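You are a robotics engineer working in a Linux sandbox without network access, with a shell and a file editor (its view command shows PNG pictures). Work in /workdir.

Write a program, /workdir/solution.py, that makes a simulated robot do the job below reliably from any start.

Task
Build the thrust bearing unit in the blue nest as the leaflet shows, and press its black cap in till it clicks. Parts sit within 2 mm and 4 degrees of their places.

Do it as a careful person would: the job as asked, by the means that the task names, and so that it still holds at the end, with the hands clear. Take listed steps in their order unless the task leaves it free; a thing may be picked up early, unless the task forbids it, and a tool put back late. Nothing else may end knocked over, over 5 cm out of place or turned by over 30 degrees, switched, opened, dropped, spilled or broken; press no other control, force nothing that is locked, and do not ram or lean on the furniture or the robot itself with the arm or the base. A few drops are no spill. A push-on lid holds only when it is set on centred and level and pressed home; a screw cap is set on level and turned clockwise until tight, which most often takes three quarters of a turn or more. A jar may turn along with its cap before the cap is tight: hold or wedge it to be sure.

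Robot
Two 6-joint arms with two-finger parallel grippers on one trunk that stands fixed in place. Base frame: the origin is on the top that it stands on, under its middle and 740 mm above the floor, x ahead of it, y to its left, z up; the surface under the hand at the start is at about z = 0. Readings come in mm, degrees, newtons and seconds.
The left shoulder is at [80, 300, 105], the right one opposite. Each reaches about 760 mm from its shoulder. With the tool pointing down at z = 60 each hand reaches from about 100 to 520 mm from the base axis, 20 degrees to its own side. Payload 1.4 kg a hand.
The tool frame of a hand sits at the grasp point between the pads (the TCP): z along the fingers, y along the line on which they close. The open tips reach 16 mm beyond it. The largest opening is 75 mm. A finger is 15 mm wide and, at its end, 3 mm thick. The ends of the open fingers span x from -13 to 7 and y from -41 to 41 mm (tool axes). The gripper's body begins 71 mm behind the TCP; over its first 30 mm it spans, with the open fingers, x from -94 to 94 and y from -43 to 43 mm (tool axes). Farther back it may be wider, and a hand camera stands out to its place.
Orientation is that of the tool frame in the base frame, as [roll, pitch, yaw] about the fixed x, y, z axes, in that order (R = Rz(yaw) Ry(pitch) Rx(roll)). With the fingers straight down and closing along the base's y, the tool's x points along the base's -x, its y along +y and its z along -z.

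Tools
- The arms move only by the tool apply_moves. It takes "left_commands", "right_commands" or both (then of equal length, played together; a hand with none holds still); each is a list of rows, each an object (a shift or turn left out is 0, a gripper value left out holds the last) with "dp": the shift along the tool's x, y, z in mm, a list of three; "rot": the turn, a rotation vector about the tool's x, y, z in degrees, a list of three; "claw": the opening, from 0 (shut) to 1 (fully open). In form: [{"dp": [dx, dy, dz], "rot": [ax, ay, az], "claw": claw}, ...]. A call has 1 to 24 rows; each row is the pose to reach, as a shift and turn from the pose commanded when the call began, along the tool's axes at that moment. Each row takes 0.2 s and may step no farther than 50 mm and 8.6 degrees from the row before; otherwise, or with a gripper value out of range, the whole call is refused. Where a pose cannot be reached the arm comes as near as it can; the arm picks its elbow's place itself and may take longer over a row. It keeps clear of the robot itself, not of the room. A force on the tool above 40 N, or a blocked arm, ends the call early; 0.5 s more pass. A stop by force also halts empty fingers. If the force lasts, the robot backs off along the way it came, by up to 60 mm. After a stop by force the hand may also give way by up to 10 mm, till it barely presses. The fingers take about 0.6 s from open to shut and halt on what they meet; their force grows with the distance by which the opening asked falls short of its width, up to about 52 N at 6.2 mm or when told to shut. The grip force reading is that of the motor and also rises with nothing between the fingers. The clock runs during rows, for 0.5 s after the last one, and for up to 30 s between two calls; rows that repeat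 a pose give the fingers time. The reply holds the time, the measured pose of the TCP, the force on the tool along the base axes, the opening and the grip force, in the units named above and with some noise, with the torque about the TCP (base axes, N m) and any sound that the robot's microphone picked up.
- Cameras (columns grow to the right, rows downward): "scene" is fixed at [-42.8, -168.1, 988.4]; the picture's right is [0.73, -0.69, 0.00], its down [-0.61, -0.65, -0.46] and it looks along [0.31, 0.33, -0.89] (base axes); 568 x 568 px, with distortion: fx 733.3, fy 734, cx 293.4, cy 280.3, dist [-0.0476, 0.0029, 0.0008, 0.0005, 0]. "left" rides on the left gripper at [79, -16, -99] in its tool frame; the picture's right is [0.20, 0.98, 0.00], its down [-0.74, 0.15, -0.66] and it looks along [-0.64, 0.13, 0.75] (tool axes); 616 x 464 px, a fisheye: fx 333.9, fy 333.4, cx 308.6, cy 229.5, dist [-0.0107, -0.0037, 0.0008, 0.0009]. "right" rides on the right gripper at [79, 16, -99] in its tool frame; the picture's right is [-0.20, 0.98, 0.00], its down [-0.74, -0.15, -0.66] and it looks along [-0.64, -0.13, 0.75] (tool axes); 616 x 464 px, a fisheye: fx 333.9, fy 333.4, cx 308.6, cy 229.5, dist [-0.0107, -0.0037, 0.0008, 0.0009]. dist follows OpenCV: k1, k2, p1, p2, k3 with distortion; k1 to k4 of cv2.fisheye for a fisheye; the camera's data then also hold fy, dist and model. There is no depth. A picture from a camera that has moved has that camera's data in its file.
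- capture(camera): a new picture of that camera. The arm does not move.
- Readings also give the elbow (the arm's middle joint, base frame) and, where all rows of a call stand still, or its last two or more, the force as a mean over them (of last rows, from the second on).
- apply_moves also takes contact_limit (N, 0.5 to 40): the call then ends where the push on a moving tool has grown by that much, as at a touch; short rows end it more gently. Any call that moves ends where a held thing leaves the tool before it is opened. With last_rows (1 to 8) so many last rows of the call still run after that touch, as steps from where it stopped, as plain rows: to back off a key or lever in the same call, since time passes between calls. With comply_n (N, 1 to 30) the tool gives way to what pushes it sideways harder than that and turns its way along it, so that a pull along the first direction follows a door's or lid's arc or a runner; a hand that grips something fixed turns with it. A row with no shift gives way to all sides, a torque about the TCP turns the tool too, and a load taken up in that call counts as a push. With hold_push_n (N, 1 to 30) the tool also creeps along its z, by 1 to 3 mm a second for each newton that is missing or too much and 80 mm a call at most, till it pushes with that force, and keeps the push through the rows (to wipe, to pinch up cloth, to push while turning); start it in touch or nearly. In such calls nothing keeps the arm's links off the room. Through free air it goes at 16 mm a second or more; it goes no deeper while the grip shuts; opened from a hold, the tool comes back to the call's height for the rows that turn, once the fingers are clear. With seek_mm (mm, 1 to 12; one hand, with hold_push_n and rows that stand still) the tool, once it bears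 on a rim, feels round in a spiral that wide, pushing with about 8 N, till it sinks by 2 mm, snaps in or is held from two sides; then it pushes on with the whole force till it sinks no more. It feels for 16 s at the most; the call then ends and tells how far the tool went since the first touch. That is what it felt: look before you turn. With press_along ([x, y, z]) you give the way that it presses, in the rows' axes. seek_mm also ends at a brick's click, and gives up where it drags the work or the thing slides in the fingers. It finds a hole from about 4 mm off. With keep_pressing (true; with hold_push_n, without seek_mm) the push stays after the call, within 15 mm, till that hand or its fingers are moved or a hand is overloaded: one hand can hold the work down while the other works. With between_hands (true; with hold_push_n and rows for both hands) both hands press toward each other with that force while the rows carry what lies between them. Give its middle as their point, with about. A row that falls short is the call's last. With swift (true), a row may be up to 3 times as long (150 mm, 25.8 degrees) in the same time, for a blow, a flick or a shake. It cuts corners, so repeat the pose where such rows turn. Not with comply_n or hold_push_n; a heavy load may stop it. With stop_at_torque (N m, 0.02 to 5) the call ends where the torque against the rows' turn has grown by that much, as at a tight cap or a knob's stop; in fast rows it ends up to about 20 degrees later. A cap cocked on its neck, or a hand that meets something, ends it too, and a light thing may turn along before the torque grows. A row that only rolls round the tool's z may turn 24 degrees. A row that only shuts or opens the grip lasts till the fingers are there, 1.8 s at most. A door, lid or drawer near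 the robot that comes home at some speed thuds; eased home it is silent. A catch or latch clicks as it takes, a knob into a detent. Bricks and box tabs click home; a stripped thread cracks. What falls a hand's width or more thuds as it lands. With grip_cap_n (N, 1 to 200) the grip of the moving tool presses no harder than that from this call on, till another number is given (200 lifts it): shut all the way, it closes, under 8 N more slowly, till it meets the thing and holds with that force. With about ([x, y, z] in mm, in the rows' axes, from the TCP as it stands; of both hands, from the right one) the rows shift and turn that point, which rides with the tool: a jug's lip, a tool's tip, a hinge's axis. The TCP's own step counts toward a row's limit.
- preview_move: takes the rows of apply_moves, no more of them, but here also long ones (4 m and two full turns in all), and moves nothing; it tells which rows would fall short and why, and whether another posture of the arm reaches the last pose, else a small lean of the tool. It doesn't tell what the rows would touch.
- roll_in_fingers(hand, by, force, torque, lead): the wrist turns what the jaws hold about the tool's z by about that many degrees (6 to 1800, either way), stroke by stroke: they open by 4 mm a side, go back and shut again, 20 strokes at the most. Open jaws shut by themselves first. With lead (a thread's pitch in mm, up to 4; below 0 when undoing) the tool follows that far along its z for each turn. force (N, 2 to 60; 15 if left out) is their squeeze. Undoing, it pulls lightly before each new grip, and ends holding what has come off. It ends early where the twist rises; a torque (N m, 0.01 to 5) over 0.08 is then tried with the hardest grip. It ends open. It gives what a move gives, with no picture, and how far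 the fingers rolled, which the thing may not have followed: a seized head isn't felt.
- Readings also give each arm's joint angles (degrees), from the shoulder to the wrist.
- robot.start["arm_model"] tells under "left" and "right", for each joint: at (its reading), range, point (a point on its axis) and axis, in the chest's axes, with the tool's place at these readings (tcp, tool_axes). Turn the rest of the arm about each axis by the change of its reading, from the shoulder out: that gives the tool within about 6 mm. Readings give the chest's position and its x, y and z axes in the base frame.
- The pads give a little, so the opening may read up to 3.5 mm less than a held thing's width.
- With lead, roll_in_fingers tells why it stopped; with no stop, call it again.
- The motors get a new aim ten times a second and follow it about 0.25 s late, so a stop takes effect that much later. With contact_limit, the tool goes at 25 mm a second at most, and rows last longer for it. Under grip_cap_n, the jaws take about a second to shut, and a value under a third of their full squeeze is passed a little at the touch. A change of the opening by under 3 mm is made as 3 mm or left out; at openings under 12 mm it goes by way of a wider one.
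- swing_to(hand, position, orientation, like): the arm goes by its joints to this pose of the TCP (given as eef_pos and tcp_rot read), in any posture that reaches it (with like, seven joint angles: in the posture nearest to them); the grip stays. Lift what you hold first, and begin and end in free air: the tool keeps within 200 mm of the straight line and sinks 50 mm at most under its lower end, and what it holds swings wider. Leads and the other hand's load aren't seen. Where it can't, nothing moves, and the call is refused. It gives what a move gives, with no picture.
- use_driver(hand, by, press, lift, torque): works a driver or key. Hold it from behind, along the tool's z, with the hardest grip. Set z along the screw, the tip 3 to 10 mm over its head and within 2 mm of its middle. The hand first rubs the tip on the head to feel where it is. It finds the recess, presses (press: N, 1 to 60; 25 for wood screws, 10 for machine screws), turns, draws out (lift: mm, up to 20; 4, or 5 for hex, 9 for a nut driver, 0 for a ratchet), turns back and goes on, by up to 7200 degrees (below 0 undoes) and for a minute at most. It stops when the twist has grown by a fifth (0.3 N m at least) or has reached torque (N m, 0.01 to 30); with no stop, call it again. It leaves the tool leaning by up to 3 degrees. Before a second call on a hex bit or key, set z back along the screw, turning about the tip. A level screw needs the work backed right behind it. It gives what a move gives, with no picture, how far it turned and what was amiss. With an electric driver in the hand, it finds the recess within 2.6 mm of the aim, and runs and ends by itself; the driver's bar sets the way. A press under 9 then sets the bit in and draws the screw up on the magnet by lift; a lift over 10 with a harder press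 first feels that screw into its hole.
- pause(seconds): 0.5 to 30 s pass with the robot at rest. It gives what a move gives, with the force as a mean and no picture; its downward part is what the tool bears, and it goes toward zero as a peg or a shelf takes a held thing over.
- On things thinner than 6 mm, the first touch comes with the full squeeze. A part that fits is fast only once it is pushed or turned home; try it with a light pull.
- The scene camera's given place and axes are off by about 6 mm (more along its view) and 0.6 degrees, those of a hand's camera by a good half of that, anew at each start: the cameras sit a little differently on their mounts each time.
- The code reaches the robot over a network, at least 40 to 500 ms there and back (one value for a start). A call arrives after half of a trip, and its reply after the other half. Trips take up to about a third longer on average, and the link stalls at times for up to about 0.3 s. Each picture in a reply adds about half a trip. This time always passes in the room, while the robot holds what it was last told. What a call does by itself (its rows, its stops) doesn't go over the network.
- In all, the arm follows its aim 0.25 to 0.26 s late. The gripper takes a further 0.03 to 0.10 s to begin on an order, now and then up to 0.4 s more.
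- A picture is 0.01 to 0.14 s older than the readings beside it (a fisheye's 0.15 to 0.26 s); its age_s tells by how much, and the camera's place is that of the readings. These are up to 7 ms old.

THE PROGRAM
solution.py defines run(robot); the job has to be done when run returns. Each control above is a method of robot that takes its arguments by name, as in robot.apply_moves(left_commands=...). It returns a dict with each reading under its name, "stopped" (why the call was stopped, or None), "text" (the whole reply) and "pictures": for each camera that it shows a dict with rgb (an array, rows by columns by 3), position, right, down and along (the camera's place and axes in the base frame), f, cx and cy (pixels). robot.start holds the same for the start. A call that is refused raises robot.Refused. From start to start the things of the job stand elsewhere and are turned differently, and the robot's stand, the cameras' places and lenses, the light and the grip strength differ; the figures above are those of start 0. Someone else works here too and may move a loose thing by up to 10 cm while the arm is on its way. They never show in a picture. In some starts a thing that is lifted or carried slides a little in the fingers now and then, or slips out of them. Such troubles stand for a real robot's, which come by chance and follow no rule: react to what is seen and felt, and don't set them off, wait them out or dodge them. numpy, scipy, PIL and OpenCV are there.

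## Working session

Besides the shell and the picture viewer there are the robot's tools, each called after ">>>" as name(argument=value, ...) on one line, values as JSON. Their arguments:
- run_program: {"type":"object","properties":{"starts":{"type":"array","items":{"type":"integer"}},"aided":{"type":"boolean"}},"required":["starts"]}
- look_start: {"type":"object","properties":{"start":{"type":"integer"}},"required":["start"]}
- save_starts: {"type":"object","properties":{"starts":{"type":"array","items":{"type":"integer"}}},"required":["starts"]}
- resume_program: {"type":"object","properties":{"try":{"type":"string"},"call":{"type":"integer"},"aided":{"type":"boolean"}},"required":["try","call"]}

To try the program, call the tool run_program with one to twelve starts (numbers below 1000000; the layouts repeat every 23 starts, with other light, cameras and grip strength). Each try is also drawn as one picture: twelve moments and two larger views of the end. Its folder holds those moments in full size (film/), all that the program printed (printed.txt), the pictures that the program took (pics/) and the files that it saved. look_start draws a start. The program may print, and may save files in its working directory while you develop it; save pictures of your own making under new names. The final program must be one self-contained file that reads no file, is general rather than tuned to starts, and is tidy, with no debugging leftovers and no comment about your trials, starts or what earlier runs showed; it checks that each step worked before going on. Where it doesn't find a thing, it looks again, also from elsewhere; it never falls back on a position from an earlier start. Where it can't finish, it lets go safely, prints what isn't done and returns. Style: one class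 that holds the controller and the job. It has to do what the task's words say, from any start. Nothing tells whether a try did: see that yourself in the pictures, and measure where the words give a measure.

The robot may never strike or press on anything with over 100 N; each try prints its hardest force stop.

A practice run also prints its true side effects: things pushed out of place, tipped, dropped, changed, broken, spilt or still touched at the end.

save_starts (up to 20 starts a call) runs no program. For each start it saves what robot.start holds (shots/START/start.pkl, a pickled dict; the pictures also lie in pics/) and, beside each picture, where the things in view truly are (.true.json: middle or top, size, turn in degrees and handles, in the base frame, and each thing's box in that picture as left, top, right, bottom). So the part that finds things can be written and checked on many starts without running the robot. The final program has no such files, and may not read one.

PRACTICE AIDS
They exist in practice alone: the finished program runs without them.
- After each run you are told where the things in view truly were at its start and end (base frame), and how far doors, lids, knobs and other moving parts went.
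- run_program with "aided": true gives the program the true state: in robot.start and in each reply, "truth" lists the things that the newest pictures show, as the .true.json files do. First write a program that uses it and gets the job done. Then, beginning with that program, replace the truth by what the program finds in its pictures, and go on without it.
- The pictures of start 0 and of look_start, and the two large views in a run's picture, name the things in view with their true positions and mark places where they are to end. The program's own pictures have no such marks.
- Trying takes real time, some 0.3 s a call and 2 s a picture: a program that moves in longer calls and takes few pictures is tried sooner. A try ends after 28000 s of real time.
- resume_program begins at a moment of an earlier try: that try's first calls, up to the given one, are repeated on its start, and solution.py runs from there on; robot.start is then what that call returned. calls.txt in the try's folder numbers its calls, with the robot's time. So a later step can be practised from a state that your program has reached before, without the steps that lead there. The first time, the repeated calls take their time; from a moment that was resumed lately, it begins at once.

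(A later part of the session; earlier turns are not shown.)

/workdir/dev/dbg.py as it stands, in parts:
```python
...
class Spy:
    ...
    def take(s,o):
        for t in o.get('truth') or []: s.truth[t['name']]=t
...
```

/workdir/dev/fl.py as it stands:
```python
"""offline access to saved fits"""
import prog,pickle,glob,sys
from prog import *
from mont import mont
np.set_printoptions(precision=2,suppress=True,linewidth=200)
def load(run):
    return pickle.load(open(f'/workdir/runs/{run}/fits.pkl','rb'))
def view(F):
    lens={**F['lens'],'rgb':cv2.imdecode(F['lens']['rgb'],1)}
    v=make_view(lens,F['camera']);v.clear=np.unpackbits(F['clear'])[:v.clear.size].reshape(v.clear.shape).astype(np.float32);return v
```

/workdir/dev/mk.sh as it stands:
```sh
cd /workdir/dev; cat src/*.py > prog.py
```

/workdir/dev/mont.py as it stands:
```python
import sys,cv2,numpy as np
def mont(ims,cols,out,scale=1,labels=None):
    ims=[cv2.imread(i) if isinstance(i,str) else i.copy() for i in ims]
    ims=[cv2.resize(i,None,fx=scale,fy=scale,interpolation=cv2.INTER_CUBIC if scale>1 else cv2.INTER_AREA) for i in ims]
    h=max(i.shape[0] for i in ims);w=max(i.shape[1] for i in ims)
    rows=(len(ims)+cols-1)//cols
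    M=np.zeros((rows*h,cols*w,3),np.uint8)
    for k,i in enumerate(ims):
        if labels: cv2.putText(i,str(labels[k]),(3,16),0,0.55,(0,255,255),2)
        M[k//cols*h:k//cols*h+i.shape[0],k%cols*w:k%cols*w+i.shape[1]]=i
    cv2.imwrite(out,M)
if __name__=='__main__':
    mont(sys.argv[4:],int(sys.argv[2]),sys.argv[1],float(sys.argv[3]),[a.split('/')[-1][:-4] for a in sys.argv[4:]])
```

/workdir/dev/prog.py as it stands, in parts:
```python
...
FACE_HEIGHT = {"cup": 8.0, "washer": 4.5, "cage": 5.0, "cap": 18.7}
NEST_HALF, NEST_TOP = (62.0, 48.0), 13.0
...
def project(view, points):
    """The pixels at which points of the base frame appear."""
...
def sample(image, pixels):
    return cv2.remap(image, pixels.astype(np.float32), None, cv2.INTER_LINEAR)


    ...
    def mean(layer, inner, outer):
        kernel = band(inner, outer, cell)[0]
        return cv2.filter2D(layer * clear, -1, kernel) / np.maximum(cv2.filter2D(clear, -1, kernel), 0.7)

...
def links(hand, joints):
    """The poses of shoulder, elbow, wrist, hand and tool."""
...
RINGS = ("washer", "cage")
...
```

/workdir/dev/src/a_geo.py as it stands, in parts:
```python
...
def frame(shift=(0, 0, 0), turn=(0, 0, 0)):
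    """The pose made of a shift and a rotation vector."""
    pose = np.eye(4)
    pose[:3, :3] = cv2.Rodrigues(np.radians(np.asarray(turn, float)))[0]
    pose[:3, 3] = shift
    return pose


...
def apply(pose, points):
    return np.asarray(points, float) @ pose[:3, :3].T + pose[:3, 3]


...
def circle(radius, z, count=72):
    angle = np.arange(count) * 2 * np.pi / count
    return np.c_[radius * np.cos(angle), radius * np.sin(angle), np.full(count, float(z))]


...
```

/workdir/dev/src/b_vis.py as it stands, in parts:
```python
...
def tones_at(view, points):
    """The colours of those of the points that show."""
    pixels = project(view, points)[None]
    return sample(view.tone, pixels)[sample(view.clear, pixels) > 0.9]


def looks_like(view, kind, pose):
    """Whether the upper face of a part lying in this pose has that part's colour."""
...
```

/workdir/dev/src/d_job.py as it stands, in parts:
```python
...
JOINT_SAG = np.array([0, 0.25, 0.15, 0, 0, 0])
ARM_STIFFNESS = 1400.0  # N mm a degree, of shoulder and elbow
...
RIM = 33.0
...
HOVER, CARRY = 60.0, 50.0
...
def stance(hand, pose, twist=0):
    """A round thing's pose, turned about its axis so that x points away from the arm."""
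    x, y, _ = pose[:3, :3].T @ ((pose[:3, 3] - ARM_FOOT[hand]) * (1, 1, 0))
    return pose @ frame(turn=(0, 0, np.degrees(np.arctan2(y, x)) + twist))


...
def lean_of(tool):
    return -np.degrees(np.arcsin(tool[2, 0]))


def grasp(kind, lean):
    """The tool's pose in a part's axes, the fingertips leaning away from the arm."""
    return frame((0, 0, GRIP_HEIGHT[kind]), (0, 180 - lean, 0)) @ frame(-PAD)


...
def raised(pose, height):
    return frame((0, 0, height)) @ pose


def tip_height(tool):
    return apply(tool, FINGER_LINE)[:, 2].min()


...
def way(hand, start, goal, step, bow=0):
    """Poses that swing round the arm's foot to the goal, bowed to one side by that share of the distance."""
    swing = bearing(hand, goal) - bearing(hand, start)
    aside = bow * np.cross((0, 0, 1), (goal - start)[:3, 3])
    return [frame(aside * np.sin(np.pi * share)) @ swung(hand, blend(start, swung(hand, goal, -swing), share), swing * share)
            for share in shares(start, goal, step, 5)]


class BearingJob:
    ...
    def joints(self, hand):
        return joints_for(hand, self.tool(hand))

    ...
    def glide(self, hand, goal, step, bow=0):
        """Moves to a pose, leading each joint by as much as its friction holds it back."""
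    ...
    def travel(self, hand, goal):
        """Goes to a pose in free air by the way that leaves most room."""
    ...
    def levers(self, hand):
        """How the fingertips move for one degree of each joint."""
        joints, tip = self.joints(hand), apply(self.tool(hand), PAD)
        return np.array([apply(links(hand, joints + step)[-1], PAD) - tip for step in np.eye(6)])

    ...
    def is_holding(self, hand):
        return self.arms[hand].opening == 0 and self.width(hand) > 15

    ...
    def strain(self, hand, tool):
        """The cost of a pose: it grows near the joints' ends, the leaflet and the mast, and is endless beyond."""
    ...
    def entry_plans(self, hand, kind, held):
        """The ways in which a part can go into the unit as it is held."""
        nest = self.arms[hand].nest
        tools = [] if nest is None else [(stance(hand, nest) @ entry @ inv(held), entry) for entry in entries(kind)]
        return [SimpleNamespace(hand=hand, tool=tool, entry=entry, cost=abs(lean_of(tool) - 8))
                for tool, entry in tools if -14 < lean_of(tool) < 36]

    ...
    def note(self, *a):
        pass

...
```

>>> run_program(starts=[13,1,18], aided=true)

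```text
start 13: the program ran to its end; ended at 408 s after 293 calls; force stops 0; side effects: none; picture: runs/015_start13/film.png
truly, at the start (base frame, mm): plated bearing cup middle [368.0, -195.0, 14.0], turned -34.0 degrees; bearing washer middle [387.0, 144.0, 24.0], turned -85.0 degrees; roller cage middle [372.0, 296.0, 25.0], turned -85.0 degrees; bearing washer middle [379.0, 220.0, 24.0], turned -85.0 degrees; dust cap middle [187.0, -117.0, 17.0], turned 52.0 degrees; peg board middle [379.0, 220.0, 13.0], turned -85.0 degrees; leaflet middle [564.0, 28.0, 133.0], turned -90.0 degrees
truly, at the end (base frame, mm): plated bearing cup middle [280.0, 0.0, 20.0], turned -17.0 degrees; dust cap middle [280.0, 0.0, 34.0], turned 50.0 degrees; peg board middle [379.0, 220.0, 13.0], turned -85.0 degrees; leaflet middle [564.0, 28.0, 133.0], turned -90.0 degrees
TROUBLE c36 done=0 the cup is not where it was expected
The unit is built, and its cap has clicked in.
END calls 293 time 408.0 done 5 clicked True

start 1: the program ran to its end; ended at 1189 s after 747 calls; force stops 0; side effects: none; picture: runs/015_start1/film.png
truly, at the start (base frame, mm): plated bearing cup middle [312.0, 81.0, 14.0], turned -17.0 degrees; bearing washer middle [384.0, 269.0, 24.0], turned -148.0 degrees; roller cage middle [512.0, 350.0, 25.0], turned -148.0 degrees; bearing washer middle [448.0, 310.0, 24.0], turned -148.0 degrees; dust cap middle [66.0, -94.0, 17.0], turned 132.0 degrees; peg board middle [448.0, 310.0, 13.0], turned -148.0 degrees; leaflet middle [508.0, -8.0, 133.0], turned -122.0 degrees
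truly, at the end (base frame, mm): plated bearing cup middle [269.0, 156.0, 20.0], turned -12.0 degrees; bearing washer middle [269.0, 156.0, 16.0], turned -177.0 degrees; roller cage middle [512.0, 350.0, 25.0], turned -148.0 degrees; bearing washer middle [448.0, 310.0, 24.0], turned -148.0 degrees; dust cap middle [66.0, -94.0, 17.0], turned 132.0 degrees; peg board middle [448.0, 310.0, 13.0], turned -148.0 degrees; leaflet middle [508.0, -8.0, 133.0], turned -122.0 degrees
COAX c125
COAX c136
COAX c147
TROUBLE c158 done=1 the washer lies askew in the cup
COAX c162
COAX c174
COAX c185
TROUBLE c197 done=1 the washer lies askew in the cup
COAX c201
COAX c214
COAX c226
TROUBLE c239 done=1 the washer lies askew in the cup
COAX c243
COAX c255
COAX c269
TROUBLE c281 done=1 the washer lies askew in the cup
COAX c285
COAX c304
COAX c315
TROUBLE c328 done=1 the washer lies askew in the cup
COAX c332
COAX c346
COAX c358
TROUBLE c370 done=1 the washer lies askew in the cup
COAX c374
COAX c386
COAX c398
TROUBLE c410 done=1 the washer lies askew in the cup
COAX c414
COAX c426
COAX c439
TROUBLE c451 done=1 the washer lies askew in the cup
COAX c455
COAX c467
COAX c478
TROUBLE c489 done=1 the washer lies askew in the cup
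COAX c493
COAX c506
COAX c517
TROUBLE c530 done=1 the washer lies askew in the cup
COAX c534
COAX c548
COAX c560
TROUBLE c576 done=1 the washer lies askew in the cup
COAX c580
COAX c593
COAX c604
TROUBLE c615 done=1 the washer lies askew in the cup
COAX c619
COAX c631
COAX c642
TROUBLE c653 done=1 the washer lies askew in the cup
COAX c657
COAX c674
COAX c686
TROUBLE c697 done=1 the washer lies askew in the cup
COAX c701
COAX c716
COAX c734
TROUBLE c745 done=1 the washer lies askew in the cup
Not done: putting in the washer, putting in the cage, putting in the washer, putting in the cap, pressing the cap home (the washer lies askew in the cup).
END calls 747 time 1188.9 done 1 clicked False

start 18: the program ran to its end; ended at 841 s after 546 calls; force stops 0; side effects: none; picture: runs/015_start18/film.png
truly, at the start (base frame, mm): plated bearing cup middle [403.0, 89.0, 14.0], turned 160.0 degrees; bearing washer middle [362.0, -125.0, 24.0], turned -7.0 degrees; roller cage middle [211.0, -107.0, 25.0], turned -7.0 degrees; bearing washer middle [287.0, -116.0, 24.0], turned -7.0 degrees; dust cap middle [697.0, -159.0, 17.0], turned -142.0 degrees; leaflet middle [597.0, 281.0, 133.0], turned -11.0 degrees; peg board middle [287.0, -116.0, 13.0], turned -7.0 degrees
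truly, at the end (base frame, mm): plated bearing cup middle [153.0, -20.0, 14.0], turned 129.0 degrees; bearing washer middle [362.0, -125.0, 24.0], turned -7.0 degrees; roller cage middle [211.0, -107.0, 25.0], turned -7.0 degrees; bearing washer middle [287.0, -116.0, 24.0], turned -7.0 degrees; dust cap middle [697.0, -159.0, 17.0], turned -142.0 degrees; peg board middle [287.0, -116.0, 13.0], turned -7.0 degrees; leaflet middle [597.0, 281.0, 133.0], turned -11.0 degrees
TROUBLE c49 done=0 there is no room to put the cup in as it is held
SETDOWN c49 left cup
TROUBLE c86 done=0 there is no room to put the cup in as it is held
SETDOWN c86 right cup
TROUBLE c119 done=0 there is no room to put the cup in as it is held
SETDOWN c119 right cup
TROUBLE c155 done=0 there is no room to put the cup in as it is held
SETDOWN c155 right cup
TROUBLE c187 done=0 there is no room to put the cup in as it is held
SETDOWN c187 right cup
TROUBLE c220 done=0 there is no room to put the cup in as it is held
SETDOWN c220 right cup
TROUBLE c251 done=0 there is no room to put the cup in as it is held
SETDOWN c251 right cup
TROUBLE c285 done=0 there is no room to put the cup in as it is held
SETDOWN c285 right cup
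TROUBLE c313 done=0 there is no room to put the cup in as it is held
SETDOWN c313 right cup
TROUBLE c347 done=0 there is no room to put the cup in as it is held
SETDOWN c347 right cup
TROUBLE c377 done=0 there is no room to put the cup in as it is held
SETDOWN c377 right cup
TROUBLE c408 done=0 there is no room to put the cup in as it is held
SETDOWN c408 right cup
TROUBLE c442 done=0 there is no room to put the cup in as it is held
SETDOWN c442 right cup
TROUBLE c472 done=0 there is no room to put the cup in as it is held
SETDOWN c472 right cup
TROUBLE c503 done=0 there is no room to put the cup in as it is held
SETDOWN c503 right cup
TROUBLE c536 done=0 there is no room to put the cup in as it is held
Not done: putting in the cup, putting in the washer, putting in the cage, putting in the washer, putting in the cap, pressing the cap home (there is no room to put the cup in as it is held).
SETDOWN c536 right cup
END calls 546 time 841.1 done 0 clicked False
```

```bash
cd /workdir/runs; grep -E "SHOWS|LEAF|PUSH|REL" 015_start13/log.txt; echo; grep -E "SHOWS|LEAF|REL|LOCATE" 015_start1/log.txt | head -16; echo; head -120 015_start18/log.txt | grep -vE "settle|jaws|HELD"| cut -c1-220
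```

```text
LEAF raw [-1.   5.8] -0.3 shift [0. 0.]
LEAF shifted [-1.5  6.8] -0.3 shift [-0.5  1. ]
REL c74 cup before [1.2 0.3 3.4] [ 0.1 -3.2 -0.1] [-0.5, 0.2, -2.8]
REL c75 cup down [-1.1  1.  -8.6] [ 0.2 -1.7 -0.1] [-1.2, -0.4, 2.9]
SHOWS#36 c82 0 cup True sup 0.74 [-0.4  0.2 -1. ] tilt 0.3 tone -0.56 1.02 -0.11
REL c131 washer before [ 2.8 -0.8  7.3] [ -1.1 -11.    0.1] [-0.5, 0.2, -0.4]
REL c132 washer down [ 1.6 -1.1  1.1] [ -1.1 -10.1   0.1] [-1.5, 1.3, 3.6]
SHOWS#61 c139 1 washer True sup 0.85 [-0.5 -0.1 -1.3] tilt 0.3 tone -0.04 0.12 0.16
REL c173 cage before [ 3.  -0.6  8.5] [  0.7 -14.7  -0.1] [0.6, -1.8, 0.4]
REL c174 cage down [ 1.  -1.5 -0.2] [  0.6 -13.3  -0.2] [-1.8, 2.1, 1.9]
SHOWS#81 c181 2 cage True sup 0.62 [-0.5 -0.5 -1.3] tilt 0.2 tone -0.26 0.45 0.16
REL c216 washer before [ 2.6 -0.8  7.4] [  1.5 -10.2   0. ] [-0.6, 0.2, -0.4]
REL c217 washer down [ 0.8 -0.4  0.2] [ 1.5 -9.1  0. ] [-0.4, 0.5, 3.8]
SHOWS#99 c224 3 washer True sup 0.91 [-0.1 -0.2  0.2] tilt 0.2 tone 0.10 0.01 0.18
REL c259 cap before [ 0.6 -0.1  3.3] [ 0.2 -2.   0.4] [0.4, 0.5, 0.4]
REL c260 cap down [ -2.5   0.2 -11.7] [0.4 0.1 0.5] [-1.5, -2.5, 1.0]
SHOWS#119 c267 4 cap True sup 0.72 [-0.3  0.3 -0.8] tilt 0.3 tone -0.88 0.02 0.19
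PUSH c281 15 False [-3.7  0.5 53.5]
PUSH c283 20 False [-4.1  0.9 53.3]
PUSH c285 25 True [-3.9 -0.1 52.1]
SHOWS#122 c291 4 cap True sup 0.76 [ 0.  -0.2 -1. ] tilt 0.6 tone -0.77 0.00 0.17

LEAF raw [10.6  4.8] 0.6 shift [0. 0.]
LEAF shifted [ 8.5 -4.2] 0.6 shift [-6.5 -6.5]
LOCATE#15 c32 cup ok sup 0.82 at [308.9  73.3  -0.5] tilt [-0.2  2.2] tone -0.81 1.14 -0.15 place [331.   81.5   0. ]
REL c71 cup before [ 2.  -0.5  4. ] [ 0.2 -3.5 -0.3] [0.8, -0.8, -2.7]
REL c72 cup down [-0.5  0.1 -9. ] [ 0.2 -1.1 -0.3] [-1.9, 1.1, 4.7]
SHOWS#30 c79 0 cup True sup 0.79 [-0.2 -0.3 -1.2] tilt 0.7 tone -0.71 1.19 -0.14
LOCATE#37 c88 washer ok sup 0.88 at [384.4 266.7  19.9] tilt [-0.7  1.5] tone -0.05 0.04 0.19 place [388.  276.5  22. ]
REL c117 washer before [ 3.3 -0.7  6.4] [  0.1 -13.6  -0.1] [0.4, -0.5, 0.0]
REL c118 washer down [ 1.5 -0.1 -1.1] [  0.1 -11.6   0.1] [-2.8, 1.1, 7.3]
SHOWS#50 c125 1 washer False sup 0.84 [ 0.   0.  -1.1] tilt 0.3 tone -0.46 0.34 0.13
LOCATE#51 c125 washer NONE sup 0.68 at [267.5 147.1   7.6] tilt [-3.9  3. ] tone -0.44 0.34 0.13 place [264.5 148.    0.8]
SHOWS#52 c125 0 cup False sup 0.66 [-0.   0.1 -0.6] tilt 0.2 tone -0.53 0.34 0.13
SHOWS#54 c136 1 washer False sup 0.88 [-0.   0.1 -0.9] tilt 1.0 tone -0.46 0.31 0.13
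LOCATE#55 c136 washer NONE sup 0.66 at [266.3 147.9  10.6] tilt [0.2 3.7] tone -0.45 0.30 0.13 place [264.7 148.2   0.6]
SHOWS#56 c136 0 cup False sup 0.66 [ 0.   0.1 -0.7] tilt 0.2 tone -0.52 0.32 0.13
SHOWS#58 c147 1 washer False sup 0.84 [-0.2  0.1 -0.8] tilt 0.7 tone -0.42 0.35 0.12

  c6 glide left [226.4 265.2 125. ] bow 0 miss [-2.3 -3.5  0.5] dq [-0.9 -0.9  0.5 -0.2  0.1 -1.2]
  c8 glide right [ 230.  -297.9  125. ] bow 0 miss [-1.1 -0.2  3.7] dq [-0.1 -0.9 -0.3  0.5  0.   0. ]
LEAF raw [8.6 5.1] -0.5 shift [0. 0.]
    seen# 1 nest radial [(0.77, 506, -19, 0)]
    seen# 2 nest fisheye [(0.83, 491, -25, 0)]
    seen# 3 nest fisheye [(0.57, 538, 5, 0)]
    seen# 4 nest radial [(0.78, 506, -19, 0)]
    seen# 5 nest fisheye [(0.3, 475, -32, 0)]
    seen# 6 nest fisheye [(0.51, 569, 26, 0), (0.46, 536, 18, 0)]
SEARCH c13 nest [506.5 -19.    0. ]
PLAN c14 get at the nest left [503.1 -16.6  44.1] lean 28  twist  cost 24 strain 0 previews 1
  c15 glide left [503.1 -16.6 104.1] bow 0 miss [-3.9  1.2  1.9] dq [-0.2 -1.3  2.  -0.4 -0.   0.2]
    fit#7 c17 nest sup 0.71 at [506.6 -28.6   4.9] tilt [-3.5 -0.2] d [4.9 0.9 4.9] [-0.7  3.5 13.2]
  c18 glide left [226.4 265.2 125. ] bow 0 miss [-0.6  1.2  4.2] dq [ 0.4 -0.5 -0.6  0.8 -0.  -0.2]
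PLAN c20 get at the nest right [503.8 -20.7  44.3] lean 24  twist  cost 20 strain 0 previews 1
  c21 glide right [503.8 -20.7 104.3] bow 0 miss [ -5.3   1.4 -12.6] dq [ 0.3  2.1 -1.4  1.8 -0.3  0.7]
    fit#8 c23 nest sup 0.67 at [504.2  -5.3   8.2] tilt [-0.8 -4.9] d [-7.3 -6.3  8.2] [ 4.9 -0.8 -0.8]
LEAF shifted [10.7  7.5] -0.5 shift [-2.   2.5]
    seen# 9 cup radial [(1.06, 410, 87, 0)]
    seen# 10 cup fisheye [(1.1, 397, 90, 0)]
    seen# 11 cup fisheye []
  c24 glide right [ 230.  -297.9  125. ] bow 0 miss [ 0.4 -0.8 -2.3] dq [ 0.2 -0.7  0.9 -1.   0.4 -0.5]
    seen# 12 cup radial [(1.06, 407, 89, 0)]
    seen# 13 cup fisheye []
    seen# 14 cup fisheye []
SEARCH c28 cup [407.5  89.    0. ]
PLAN c29 take the cup left [405.6  90.2  31.5] lean 20 20 twist 0 cost 31 strain 0 previews 1
  c30 glide left [405.6  90.2  91.5] bow 0 miss [-1.  -1.5  1.3] dq [-0.2 -0.2  0.  -0.   0.   0.1]
LOCATE#15 c32 cup ok sup 0.67 at [408.3  83.9   3.2] tilt [-1.4 -1.2] tone -0.73 1.05 -0.17 place [407.5  89.    0. ]
PLAN c33 take the cup left [405.6  84.5  34.7] lean 21 20 twist 0 cost 31 strain 0 previews 1
  c34 glide left [405.6  84.5  72.1] bow 0 miss [-2.2  2.1 -0.9] dq [ 0.2 -0.1  0.3  0.4  0.2  0.1]
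    fit#16 c36 cup sup 0.60 at [406.1  83.1   3.8] tilt [-1.  -1.1] d [2.2 0.9 0.7] [ 0.1 -0.3 -0. ]
  c37 glide left [403.6  83.7  58.8] bow 0 miss [ 1.9 -0.2 -0.2] dq [ 0.1  0.2 -0.2 -0.2  0.   0.1]
    fit#17 c38 cup sup 0.59 at [405.6  83.    3.8] tilt [-0.9 -0.9] d [ 0.4  0.1 -0. ] [ 0.2 -0.1  0. ]
  c39 glide left [403.2  83.7  36.8] bow 0 miss [0.1 0.1 2.5] dq [ 0.1 -0.4 -0.   0.1  0.1  0.1]
    fit#18 c40 cup sup 0.66 at [405.6  82.    3. ] tilt [-2.8  0. ] d [-0.   1.1 -0.8] [ 0.8  1.9 -0. ]
    fit#19 c45 cup sup 0.67 at [405.8  81.9   2.9] tilt [-2.9  0.3] d [-0.2  0.1 -0.1] [ 0.2  0.1 -0. ]
  c47 glide left [403.5  83.8  45.1] bow 0 miss [-5.9  3.6 -7.4] dq [-0.1  0.5  0.8  0.5 -0.1 -0.1]
  c48 glide left [402.2  83.2  81.4] bow 0 miss [ -1.7   1.9 -11.4] dq [0.2 1.6 0.  0.4 0.2 0. ]
    fit#20 c49 cup sup 0.66 at [403.7  84.2  38.1] tilt [-3.5  0.2] d [ 0.5  0.3 -0.4] [ 0.5 -2.5  0. ]
TROUBLE c49 done=0 there is no room to put the cup in as it is held
SETDOWN c49 left cup
PLAN c50 set the cup down left [139.6   1.4  32. ] lean 17  twist  cost 14 strain 0 previews 1
  c51 glide left [400.5  85.1  81.9] bow 0 miss [-2.6  1.4 -4.9] dq [-0.   0.4  0.4  0.2 -0.  -0. ]
  c52 glide left [139.6   1.4  82. ] bow 0 miss [-0.3  4.9 -5.4] dq [0.2 0.2 0.9 0.1 0.2 0.5]
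  c54 glide left [139.6   1.4  40. ] bow 0 miss [-0.5  3.2 -1.7] dq [ 0.1  0.7 -0.6  1.3 -0.  -0.1]
  c55 FORCE [-2.1, 4.4, 12.8] [138.8, 6.2, 35.4] [-179.4, 14.4, 105.4]
  c57 glide left [139.    7.1  88. ] bow 0 miss [ 0.5 -4.4  2.9] dq [-0.1  0.2 -0.9 -0.1  0.   0.1]
PLAN c59 get at the nest left [501.3 -26.3  48.8] lean 31  twist  cost 24 strain 0 previews 1
  c60 glide left [501.3 -26.3 108.8] bow 0 miss [ 1.9  1.1 -0.1] dq [ 0.1  0.1 -0.2 -0.1 -0.2  0.3]
    fit#21 c62 nest sup 0.67 at [506.5 -28.6   5.5] tilt [-3.5  0.1] d [ 0.  -0.   0.6] [ 0.3 -0.  -0.2]
SHOWS#22 c62 0 cup False sup 0.13 [-0.1  0.2 -0.6] tilt 0.0 tone -0.37 -0.42 0.18
LOCATE#23 c62 cup NONE sup 0.00 at [506.5 -28.6   5.5] tilt [0. 0.] tone -0.36 -0.42 0.18 place [506.5 -28.6   5.5]
PLAN c63 take the cup right [139.6  -1.6  31.7] lean 16 16 twist 0 cost 24 strain 0 previews 1
  c64 glide left [226.4 265.2 125. ] bow 0 miss [1.9 1.3 2.7] dq [ 0.2 -0.6 -0.3 -0.1 -0.2  0.7]
  c66 glide right [139.6  -1.6  91.7] bow 0 miss [-2.8 -3.5 -0.4] dq [ 0.  -0.7  0.8  0.1 -0.3  1. ]
LOCATE#24 c68 cup ok sup 0.80 at [126.7  41.4   7.3] tilt [ 1.7 -5.1] tone -0.80 1.34 -0.23 place [139.9  -0.3  18.4]
PLAN c69 take the cup right [127.4  37.3  38.7] lean 21 16 twist 0 cost 25 strain 0 previews 1
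  c70 glide right [127.4  37.3  73.7] bow 0 miss [0.7 0.2 0.7] dq [-0.1  0.4 -0.7  0.7 -0.   0. ]
    fit#25 c72 cup sup 0.80 at [125.2  39.4   6.3] tilt [ 2.5 -4.9] d [-1.5 -2.1 -0.9] [-0.2  0.7 -0. ]
  c73 glide right [126.3  35.4  61.2] bow 0 miss [0.5 1.4 2.5] dq [-0.2 -0.1 -0.4  0.1 -0.3  0.1]
    fit#26 c74 cup sup 0.77 at [126.8  38.2   6.5] tilt [ 2.8 -4.9] d [ 1.6 -1.2  0.4] [-0.   0.3  0. ]
  c75 glide right [128.1  34.2  39.4] bow 0 miss [0.8 0.6 1.5] dq [ 0.  -0.2 -0.  -0.1  0.3 -0.2]
    fit#27 c76 cup sup 0.71 at [126.9  36.9   6.8] tilt [ 2.5 -4.9] d [ 0.1 -1.2  0.4] [-0.  -0.3 -0. ]
    fit#28 c82 cup sup 0.72 at [127.7  36.3   6.7] tilt [ 2.7 -4.9] d [ 0.8 -0.6 -0. ] [0.  0.2 0. ]
  c84 glide right [128.3  33.   48.7] bow 0 miss [-2.1 -5.4 -8.7] dq [0.2 0.8 0.8 0.  0.  0. ]
  c85 glide right [128.9  32.3  81.4] bow 0 miss [-0.8 -2.4 -9.1] dq [ 0.1  1.2  0.5 -0.2  0.1  0.2]
    fit#29 c86 cup sup 0.76 at [126.7  32.4  40.6] tilt [ 2.9 -3.6] d [-0.6 -0.1 -0.1] [ 0.  -0.2 -0. ]
TROUBLE c86 done=0 there is no room to put the cup in as it is held
SETDOWN c86 right cup
PLAN c87 set the cup down right [139.7  -0.5  31.8] lean 16  twist  cost 3 strain 0 previews 1
  c88 glide right [128.1  29.9  81.7] bow 0 miss [-1.1 -3.9 -6.7] dq [ 0.   0.5  0.9 -0.1  0.1  0.1]
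  c89 glide right [139.7  -0.5  81.8] bow 0 miss [-0.6 -3.1 -7.1] dq [-0.1  0.9  0.6 -0.1 -0.2 -0.1]
  c91 glide right [139.7  -0.5  39.8] bow 0 miss [-1.7 -6.1 -1.5] dq [ 0.  -0.   0.3  1.1  0.   0.1]
REL c91 cup before [-308.8 -200.7   10.6] [  0.2   4.8 111.4] [-0.6, -0.1, -0.9]
REL c92 cup down [-308.6 -203.1    7.8] [ -1.2   5.9 111.4] [0.0, -3.4, 10.4]
  c94 glide right [138.2  -9.2  88. ] bow 0 miss [0.2 0.8 1.9] dq [ 0.  -0.2 -0.2  0.  -0.  -0.1]
PLAN c96 get at the nest right [501.1  -9.8  52.2] lean 27  twist  cost 20 strain 0 previews 1
  c97 glide right [501.1  -9.8 112.2] bow 0 miss [ 1.4 -2.7  4.1] dq [-0.4 -1.4  1.9 -1.4 -0.3 -0.1]
    fit#30 c99 nest sup 0.70 at [503.   -3.4   9.8] tilt [-1.1 -5. ] d [-1.2  2.   1.5] [ 0.1 -0.3  0.4]
SHOWS#31 c99 0 cup False sup 0.12 [ 0.3 -0.3  0.9] tilt 0.6 tone -0.47 -0.41 0.18
LOCATE#32 c99 cup NONE sup 0.00 at [503.   -3.4   9.8] tilt [0. 0.] tone -0.40 -0.39 0.19 place [503.   -3.4   9.8]
PLAN c100 take the cup right [139.7  -0.6  31.7] lean 16 16 twist 0 cost 25 strain 0 previews 1
  c101 glide right [139.7  -0.6  91.7] bow 0 miss [ 0.6 -1.4  2.6] dq [-0.1 -0.5 -0.   0.4  0.1  0.2]
LOCATE#33 c103 cup ok sup 0.80 at [134.9  -0.9   3.8] tilt [ 2.2 -5.2] tone -0.57 1.11 -0.13 place [140.1   0.7  18.1]
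PLAN c104 take the cup right [135.8  -5.1  35.2] lean 20 16 twist 0 cost 25 strain 0 previews 1
  c105 glide right [135.8  -5.1  72. ] bow 0 miss [-1.1  1.2  1.8] dq [ 0.3 -0.3 -0.1 -0.1  0.1 -0.2]
    fit#34 c107 cup sup 0.81 at [136.5  -3.    5.5] tilt [ 2.4 -5. ] d [ 1.5 -1.9  2. ] [-0.1  0.3 -0. ]
  c108 glide right [137.5  -7.   60.4] bow 0 miss [-0.3  2.1  0.9] dq [ 0.3  0.4 -0.6  0.2  0.2 -0. ]
    fit#35 c109 cup sup 0.76 at [137.2  -3.5   5.5] tilt [ 2.5 -4.9] d [ 0.7 -0.5  0. ] [-0.1  0.   0. ]
  c110 glide right [138.3  -7.5  38.4] bow 0 miss [1.  1.5 1.1] dq [-0.2 -0.1 -0.  -0.3 -0.1 -0. ]
    fit#36 c111 cup sup 0.70 at [137.9  -5.3   5.8] tilt [ 2.4 -4.9] d [ 0.6 -1.7  0.6] [-0.  -0.1 -0. ]
    fit#37 c115 cup sup 0.72 at [137.2  -4.8   5.8] tilt [ 2.1 -4.8] d [-0.7  0.4 -0.1] [-0.1 -0.3 -0. ]
  c117 glide right [138.5  -9.6  47.1] bow 0 miss [-0.5 -3.  -5.8] dq [-0.1  0.7  0.5 -0.1  0.   0. ]
  c118 glide right [138.   -8.8  81.4] bow 0 miss [ 0.1 -1.9 -2.6] dq [-0.2  0.5  0.   0.3 -0.1 -0.2]
    fit#38 c119 cup sup 0.74 at [137.6  -5.9  47.3] tilt [ 2.4 -4.7] d [ 1.3 -0.1 -0.1] [ 0.3 -0.6  0. ]
TROUBLE c119 done=0 there is no room to put the cup in as it is held
SETDOWN c119 right cup
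PLAN c120 set the cup down right [139.2  -2.1  31.8] lean 15  twist  cost 2 strain 0 previews 1
  c121 glide right [139.2  -2.1  81.8] bow 0 miss [ 0.4  1.  -2.2] dq [-0.1  0.6 -0.2 -0.1  0.   0.4]
  c123 glide right [139.2  -2.1  39.8] bow 0 miss [-1.1 -4.7 -1.5] dq [-0.   0.3 -0.1  1.2  0.1  0.1]
REL c123 cup before [-304.2  200.4   -9.1] [-2.6  6.1 41.2] [0.4, -0.3, -0.8]
REL c124 cup down [-306.3  199.4  -11.6] [-2.9  7.3 41.2] [-0.4, -3.5, 9.9]
  c126 glide right [137.2  -9.1  88. ] bow 0 miss [0.6 1.8 1.5] dq [-0.1 -0.2 -0.1 -0.3 -0.1 -0.2]
PLAN c128 get at the nest right [499.8  -7.9  53.8] lean 28  twist  cost 20 strain 0 previews 1
```

```bash
cd /workdir/dev; cat > c3.py <<'E'
from fl import *
ims=[]
for run in sys.argv[1:]:
    k=0
    for F in load(run):
        if F.get('what') in('shows','locate') and F['kind'] in RINGS and F['s']>.4 and k<8:
            k+=1
            v=view(F);px=project(v,apply(F['pose'],circle(20,FACE_HEIGHT[F['kind']],144)))[None]
            t=sample(v.tone,px)[0];f=abs(np.fft.rfft(t[:,1]))/72
            w=t[:,1]
            print(run,F['n'],F['what'],F['kind'],round(F['s'],2),np.median(t,0),f[6:].argmax()+6,f[6:].max().round(2),np.percentile(w,[10,25,75,90]),np.median(abs(w-np.roll(w,4))).round(2))
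            c=px[0].mean(0);ims.append(cv2.resize(cv2.getRectSubPix(v.lens['rgb'][...,::-1].copy(),(130,130),tuple(c)),(300,300),interpolation=cv2.INTER_CUBIC))
mont(ims,6,'v.png')
E
python3 c3.py 015_start13 015_start1
```

```text
015_start13 43 locate washer 0.83 [0.05 0.02 0.19] 6 0.0 [0.01 0.01 0.03 0.05] 0.0
015_start13 61 shows washer 0.85 [0.01 0.08 0.17] 10 0.01 [0.02 0.03 0.27 0.39] 0.03
015_start13 68 locate cage 0.8 [-0.18  0.37  0.19] 15 0.5 [0.04 0.1  0.82 0.97] 0.71
015_start13 81 shows cage 0.62 [-0.22  0.46  0.17] 15 0.38 [0.07 0.15 0.86 0.96] 0.63
015_start13 88 locate washer 0.82 [0.04 0.02 0.17] 17 0.0 [0.01 0.01 0.03 0.03] 0.0
015_start13 99 shows washer 0.91 [0.11 0.01 0.18] 6 0.0 [0.   0.01 0.01 0.01] 0.0
015_start1 37 locate washer 0.88 [-0.06  0.04  0.19] 14 0.0 [0.03 0.03 0.04 0.04] 0.0
015_start1 50 shows washer 0.84 [-0.42  0.33  0.13] 6 0.02 [0.11 0.26 0.36 0.52] 0.02
015_start1 51 locate washer 0.68 [-0.41  0.33  0.13] 9 0.02 [0.12 0.27 0.37 0.58] 0.02
015_start1 54 shows washer 0.88 [-0.42  0.3   0.13] 9 0.02 [0.13 0.24 0.35 0.51] 0.03
015_start1 55 locate washer 0.66 [-0.41  0.3   0.14] 9 0.02 [0.13 0.23 0.34 0.45] 0.03
015_start1 58 shows washer 0.84 [-0.39  0.35  0.13] 6 0.02 [0.11 0.23 0.4  0.56] 0.02
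015_start1 59 locate washer 0.66 [-0.38  0.34  0.13] 9 0.02 [0.11 0.22 0.4  0.6 ] 0.02
015_start1 62 shows washer 0.8 [-0.4   0.31  0.14] 6 0.02 [0.09 0.23 0.4  0.55] 0.02
```

View /workdir/dev/v.png

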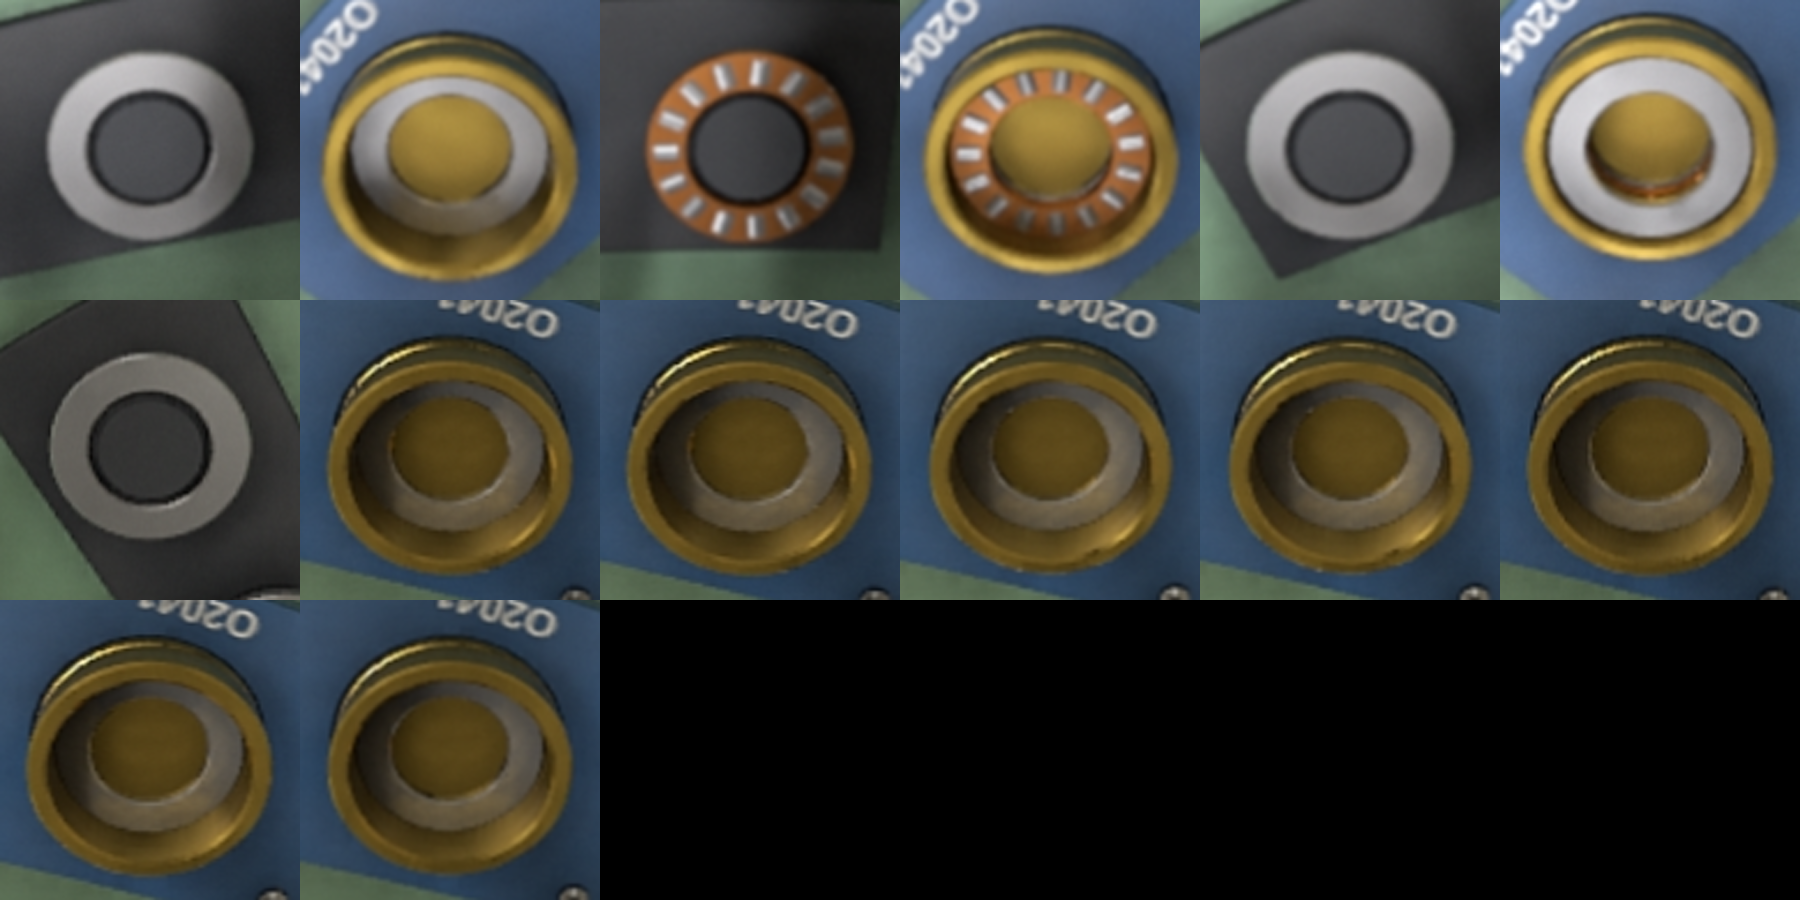

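```bash
cd /workdir/dev; cat > ed.py <<'E'
class Ed:
    def __init__(s,f): s.f='/workdir/dev/'+f;s.s=open(s.f).read()
    def __call__(s,a,b):
        assert s.s.count(a)==1,(s.s.count(a),a)
        s.s=s.s.replace(a,b);open(s.f,'w').write(s.s)
    def between(s,a,b,new):
        i=s.s.index(a);j=s.s.index(b,i+1);s.s=s.s[:i]+new+s.s[j:];open(s.f,'w').write(s.s)
E
python3 - <<'E'
from ed import Ed
e=Ed('src/b_vis.py')
e.between('def looks_like','def band','''def looks_like(view, kind, pose):
    """Whether a part lying in this pose looks like one of its kind: gold, striped with rollers, holed or dark."""
    face, middle = (tones_at(view, apply(pose, circle(radius, FACE_HEIGHT[kind], 120))) for radius in (20, 7))
    if min(len(face), len(middle)) < 20:
        return False
    light, warm, pale = np.median(face, 0)
    contrast = np.median(face, 0) - np.median(middle, 0)
    striped = np.median(abs(face[4:, 1] - face[:-4, 1])) > 0.15
    grey = pale > 0.05 and warm > -0.25 and not striped
    return {"cup": pale < 0.05 and warm > 0.5, "cage": striped, "cap": grey and light < -0.3,
            "washer": grey and (contrast[0] > 0.25 or norm(contrast[1:]) > 0.12)}[kind]


''')
e=Ed('src/d_job.py')
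e('HOVER, CARRY = 60.0, 50.0','CUP_WEIGHT = 3.0\nHOVER, CARRY = 72.0, 50.0  # heights of the fingertips on the way, and of a carried part')
e('''def swung(''','''def above(tool):
    return raised(tool, HOVER - tip_height(tool))


def swung(''')
e('''        for joints in joint_rows:
            start, goal = poses[-1], links(hand, joints - JOINT_SAG)[-1]''','''        for joints in joint_rows - self.sag(hand):
            start, goal = poses[-1], links(hand, joints)[-1]''')
e("links(hand, self.joints(hand) - JOINT_SAG)[-1]","links(hand, self.joints(hand) - self.sag(hand))[-1]")
e('''    def miss(self''','''    def give(self, hand, force):
        """How far the joints yield to a force that pulls the fingertips down."""
        return np.degrees(-self.levers(hand)[:, 2]) * force / ARM_STIFFNESS * (0, 1, 1, 0, 0, 0)

    def sag(self, hand):
        return JOINT_SAG + self.give(hand, CUP_WEIGHT * (self.is_holding(hand) and not self.done))

    def miss(self''')
e('''        joints = self.joints(hand)
        lead = np.degrees(-self.levers(hand)[:, 2]) * force / ARM_STIFFNESS * (0, 1, 1, 0, 0, 0)
''','''        joints, lead = self.joints(hand), self.give(hand, force)
''')
e('''        if self.tool(hand)[2, 3] < 75:
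            self.glide(hand, raised(self.tool(hand), 88 - self.tool(hand)[2, 3]), 8)''','''        if tip_height(self.tool(hand)) < HOVER - 8:
            self.glide(hand, above(self.tool(hand)), 8)''')
e("way(hand, self.tool(hand), raised(tool, HOVER), 60)","way(hand, self.tool(hand), above(tool), 60)")
e('''    def easiest(self, plans, purpose):
        """The cheapest of these plans whose pose the robot can take."""
        for plan in plans:
            plan.cost += self.strain(plan.hand, plan.tool) + self.strain(plan.hand, raised(plan.tool, HOVER)) / 2
''','''    def plan(self, hand, tool, cost, **details):
        """A pose to come down to, with all that it costs."""
        cost += self.strain(hand, tool) + self.strain(hand, above(tool)) / 2
        return SimpleNamespace(hand=hand, tool=tool, cost=cost, **details)

    def easiest(self, plans, purpose):
        """The cheapest of these plans whose pose the robot can take."""
''')
e('''        return [SimpleNamespace(hand=hand, tool=tool, entry=entry, cost=abs(lean_of(tool) - 8))
                for tool, entry in tools if -14 < lean_of(tool) < 36]''','''        return [self.plan(hand, tool, abs(lean_of(tool) - 8), entry=entry) for tool, entry in tools if -14 < lean_of(tool) < 40]''')
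e('''            onward = min([plan.cost + self.strain(hand, plan.tool)
                          for plan in self.entry_plans(hand, kind, inv(grasp(kind, lean)))] + [150])''','''            onward = np.mean([min([150] + [plan.cost for plan in self.entry_plans(hand, kind, inv(grasp(kind, lean + slip)))])
                              for slip in (-4, 0, 4)])''')
e("plans.append(SimpleNamespace(hand=hand, tool=tool, lean=lean, twist=twist, cost=cost))","plans.append(self.plan(hand, tool, cost, lean=lean, twist=twist))")
e('''        plan = self.easiest([SimpleNamespace(hand=hand, tool=stance(hand, raised(nest, NEST_TOP)) @ grasp("cup", lean),
                                             cost=abs(lean - 4)) for lean in range(-8, 33, 4)], "get at the nest")
        self.travel(hand, raised(plan.tool, HOVER))''','''        plans = [self.plan(hand, stance(hand, nest) @ grasp("cap", lean), abs(lean - 4)) for lean in range(-8, 33, 4)]
        self.travel(hand, above(self.easiest(plans, "get at the nest").tool))''')
e("        self.travel(hand, raised(plan.tool, HOVER))\n        view","        self.travel(hand, above(plan.tool))\n        view")
e("max(CARRY - part[2, 3], 25)","max(CARRY + 3 - part[2, 3], 22)")
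e("plans.append(SimpleNamespace(hand=hand, tool=tool, cost=cost))","plans.append(self.plan(hand, tool, cost))")
e('''        goal = self.easiest([SimpleNamespace(hand=hand, cost=abs(lean), tool=stance(hand, axis, twist)
                                             @ raised(pose, RIM + 1.2 - tip_height(pose)))
''','''        goal = self.easiest([self.plan(hand, stance(hand, axis, twist) @ raised(pose, RIM + 1.2 - tip_height(pose)), abs(lean))
''')
e('''            goal = self.easiest([SimpleNamespace(hand=hand, cost=abs(lean - 8), tool=axis @ frame(
                (0, 0, 60), (0, 180 - lean, 0)) @ frame((-4, 0, -16))) for lean in range(0, 33, 4)], "press the cap").tool''','''            goal = self.easiest([self.plan(hand, axis @ frame((2, 0, 60), (0, 180 - lean, 0)) @ frame((-6, 0, -16)), abs(lean - 8))
                                 for lean in range(0, 33, 4)], "press the cap").tool''')
e('''        self.note("before", axis, hand)
''','')
e('''        self.note("down", axis, hand)
''','')
e('''    def note(self, *a):
        pass

''','')
e('''                self.note(trouble)
''','')
E
sh mk.sh; python3 -c "import dbg"; rm -rf /workdir/runs/011_* /workdir/runs/00*
```

```text
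(no output)
```

>>> run_program(starts=[1,18,9,11,19,4], aided=true)

```text
start 1: the program ran to its end; ended at 377 s after 263 calls; force stops 0; side effects: none; picture: runs/016_start1/film.png
truly, at the start (base frame, mm): plated bearing cup middle [312.0, 81.0, 14.0], turned -17.0 degrees; bearing washer middle [384.0, 269.0, 24.0], turned -148.0 degrees; roller cage middle [512.0, 350.0, 25.0], turned -148.0 degrees; bearing washer middle [448.0, 310.0, 24.0], turned -148.0 degrees; dust cap middle [66.0, -94.0, 17.0], turned 132.0 degrees; peg board middle [448.0, 310.0, 13.0], turned -148.0 degrees; leaflet middle [508.0, -8.0, 133.0], turned -122.0 degrees
truly, at the end (base frame, mm): plated bearing cup middle [268.0, 156.0, 20.0], turned -12.0 degrees; dust cap middle [268.0, 156.0, 34.0], turned -157.0 degrees; peg board middle [448.0, 310.0, 13.0], turned -148.0 degrees; leaflet middle [508.0, -8.0, 133.0], turned -122.0 degrees
The unit is built, and its cap has clicked in.
END calls 263 time 376.7 done 5 clicked True

start 18: the program ran to its end; ended at 498 s after 345 calls; force stops 0; side effects: none; picture: runs/016_start18/film.png
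truly, at the start (base frame, mm): plated bearing cup middle [403.0, 89.0, 14.0], turned 160.0 degrees; bearing washer middle [362.0, -125.0, 24.0], turned -7.0 degrees; roller cage middle [211.0, -107.0, 25.0], turned -7.0 degrees; bearing washer middle [287.0, -116.0, 24.0], turned -7.0 degrees; dust cap middle [697.0, -159.0, 17.0], turned -142.0 degrees; leaflet middle [597.0, 281.0, 133.0], turned -11.0 degrees; peg board middle [287.0, -116.0, 13.0], turned -7.0 degrees
truly, at the end (base frame, mm): plated bearing cup middle [500.0, -20.0, 20.0], turned 143.0 degrees; dust cap middle [500.0, -20.0, 34.0], turned -116.0 degrees; peg board middle [287.0, -117.0, 13.0], turned -7.0 degrees; leaflet middle [597.0, 281.0, 133.0], turned -11.0 degrees
TROUBLE c244 done=4 there is no room to put the cap in as it is held
SETDOWN c244 right cap
TROUBLE c267 done=4 the cap is not where it was expected
The unit is built, and its cap has clicked in.
END calls 345 time 497.9 done 5 clicked True

start 9: the program ran to its end; ended at 431 s after 329 calls; force stops 0; side effects: none; picture: runs/016_start9/film.png
truly, at the start (base frame, mm): plated bearing cup middle [394.0, 142.0, 14.0], turned -124.0 degrees; bearing washer middle [435.0, 372.0, 24.0], turned -165.0 degrees; roller cage middle [582.0, 410.0, 25.0], turned -165.0 degrees; bearing washer middle [509.0, 391.0, 24.0], turned -165.0 degrees; dust cap middle [119.0, -26.0, 17.0], turned 106.0 degrees; leaflet middle [479.0, -19.0, 133.0], turned -138.0 degrees; peg board middle [509.0, 391.0, 13.0], turned -165.0 degrees
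truly, at the end (base frame, mm): plated bearing cup middle [339.0, 227.0, 20.0], turned -114.0 degrees; dust cap middle [339.0, 227.0, 34.0], turned 167.0 degrees; leaflet middle [479.0, -19.0, 133.0], turned -138.0 degrees; peg board middle [509.0, 391.0, 13.0], turned -165.0 degrees
TROUBLE c137 done=2 stopped in row 8 (left hand): the held thing left the tool; the commanded pose is now the measured one
TROUBLE c259 done=4 the cap is not where it was expected
The unit is built, and its cap has clicked in.
END calls 329 time 430.6 done 5 clicked True

start 11: the program ran to its end; ended at 620 s after 388 calls; force stops 0; side effects: none; picture: runs/016_start11/film.png
truly, at the start (base frame, mm): plated bearing cup middle [451.0, -334.0, 14.0], turned -39.0 degrees; bearing washer middle [205.0, -158.0, 24.0], turned -58.0 degrees; roller cage middle [125.0, -29.0, 25.0], turned -58.0 degrees; bearing washer middle [165.0, -93.0, 24.0], turned -58.0 degrees; dust cap middle [634.0, -337.0, 17.0], turned -176.0 degrees; leaflet middle [413.0, 10.0, 133.0], turned -47.0 degrees; peg board middle [165.0, -93.0, 13.0], turned -58.0 degrees
truly, at the end (base frame, mm): plated bearing cup middle [339.0, -226.0, 20.0], turned -19.0 degrees; dust cap middle [339.0, -226.0, 34.0], turned -161.0 degrees; peg board middle [165.0, -93.0, 13.0], turned -58.0 degrees; leaflet middle [413.0, 10.0, 133.0], turned -47.0 degrees
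TROUBLE c189 done=3 stopped in row 5 (right hand): the held thing left the tool; the commanded pose is now the measured one
TROUBLE c240 done=3 stopped in row 6 (right hand): the held thing left the tool; the commanded pose is now the measured one
The unit is built, and its cap has clicked in.
END calls 388 time 620.0 done 5 clicked True

start 19: the program ran to its end; ended at 363 s after 294 calls; force stops 0; side effects: none; picture: runs/016_start19/film.png
truly, at the start (base frame, mm): plated bearing cup middle [219.0, 196.0, 14.0], turned 66.0 degrees; bearing washer middle [449.0, 375.0, 24.0], turned -154.0 degrees; roller cage middle [586.0, 441.0, 25.0], turned -154.0 degrees; bearing washer middle [518.0, 408.0, 24.0], turned -154.0 degrees; dust cap middle [171.0, 92.0, 17.0], turned 35.0 degrees; leaflet middle [562.0, 130.0, 133.0], turned -139.0 degrees; peg board middle [518.0, 408.0, 13.0], turned -154.0 degrees
truly, at the end (base frame, mm): plated bearing cup middle [339.0, 227.0, 20.0], turned 84.0 degrees; dust cap middle [339.0, 227.0, 34.0], turned 76.0 degrees; peg board middle [518.0, 408.0, 13.0], turned -154.0 degrees
The unit is built, and its cap has clicked in.
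END calls 294 time 362.8 done 5 clicked True

start 4: the program ran to its end; ended at 131 s after 84 calls; force stops 0; side effects: none; picture: runs/016_start4/film.png
truly, at the start (base frame, mm): plated bearing cup middle [151.0, -27.0, 14.0], turned -116.0 degrees; bearing washer middle [429.0, 221.0, 24.0], turned -150.0 degrees; roller cage middle [560.0, 298.0, 25.0], turned -150.0 degrees; bearing washer middle [495.0, 259.0, 24.0], turned -150.0 degrees; dust cap middle [339.0, 120.0, 17.0], turned 78.0 degrees; peg board middle [495.0, 259.0, 13.0], turned -150.0 degrees; leaflet middle [525.0, -3.0, 133.0], turned -136.0 degrees
truly, at the end (base frame, mm): plated bearing cup middle [151.0, -27.0, 14.0], turned -116.0 degrees; bearing washer middle [397.0, 321.0, 24.0], turned -121.0 degrees; roller cage middle [473.0, 452.0, 25.0], turned -119.0 degrees; bearing washer middle [436.0, 386.0, 24.0], turned -121.0 degrees; dust cap middle [325.0, 171.0, 35.0], turned 142.0 degrees; peg board middle [435.0, 387.0, 13.0], turned -120.0 degrees; leaflet middle [574.0, 212.0, 133.0], turned -108.0 degrees
   !refused 16 swing_to it found no way there; nothing moved
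TROUBLE c16 done=0 it found no way there; nothing moved
TROUBLE c18 done=0 the right hand fell short of where it was sent
TROUBLE c53 done=0 neither hand could get at the nest
TROUBLE c84 done=0 neither hand could get at the nest
Not done: putting in the cup, putting in the washer, putting in the cage, putting in the washer, putting in the cap, pressing the cap home (neither hand could get at the nest).
END calls 84 time 131.3 done 0 clicked False
```

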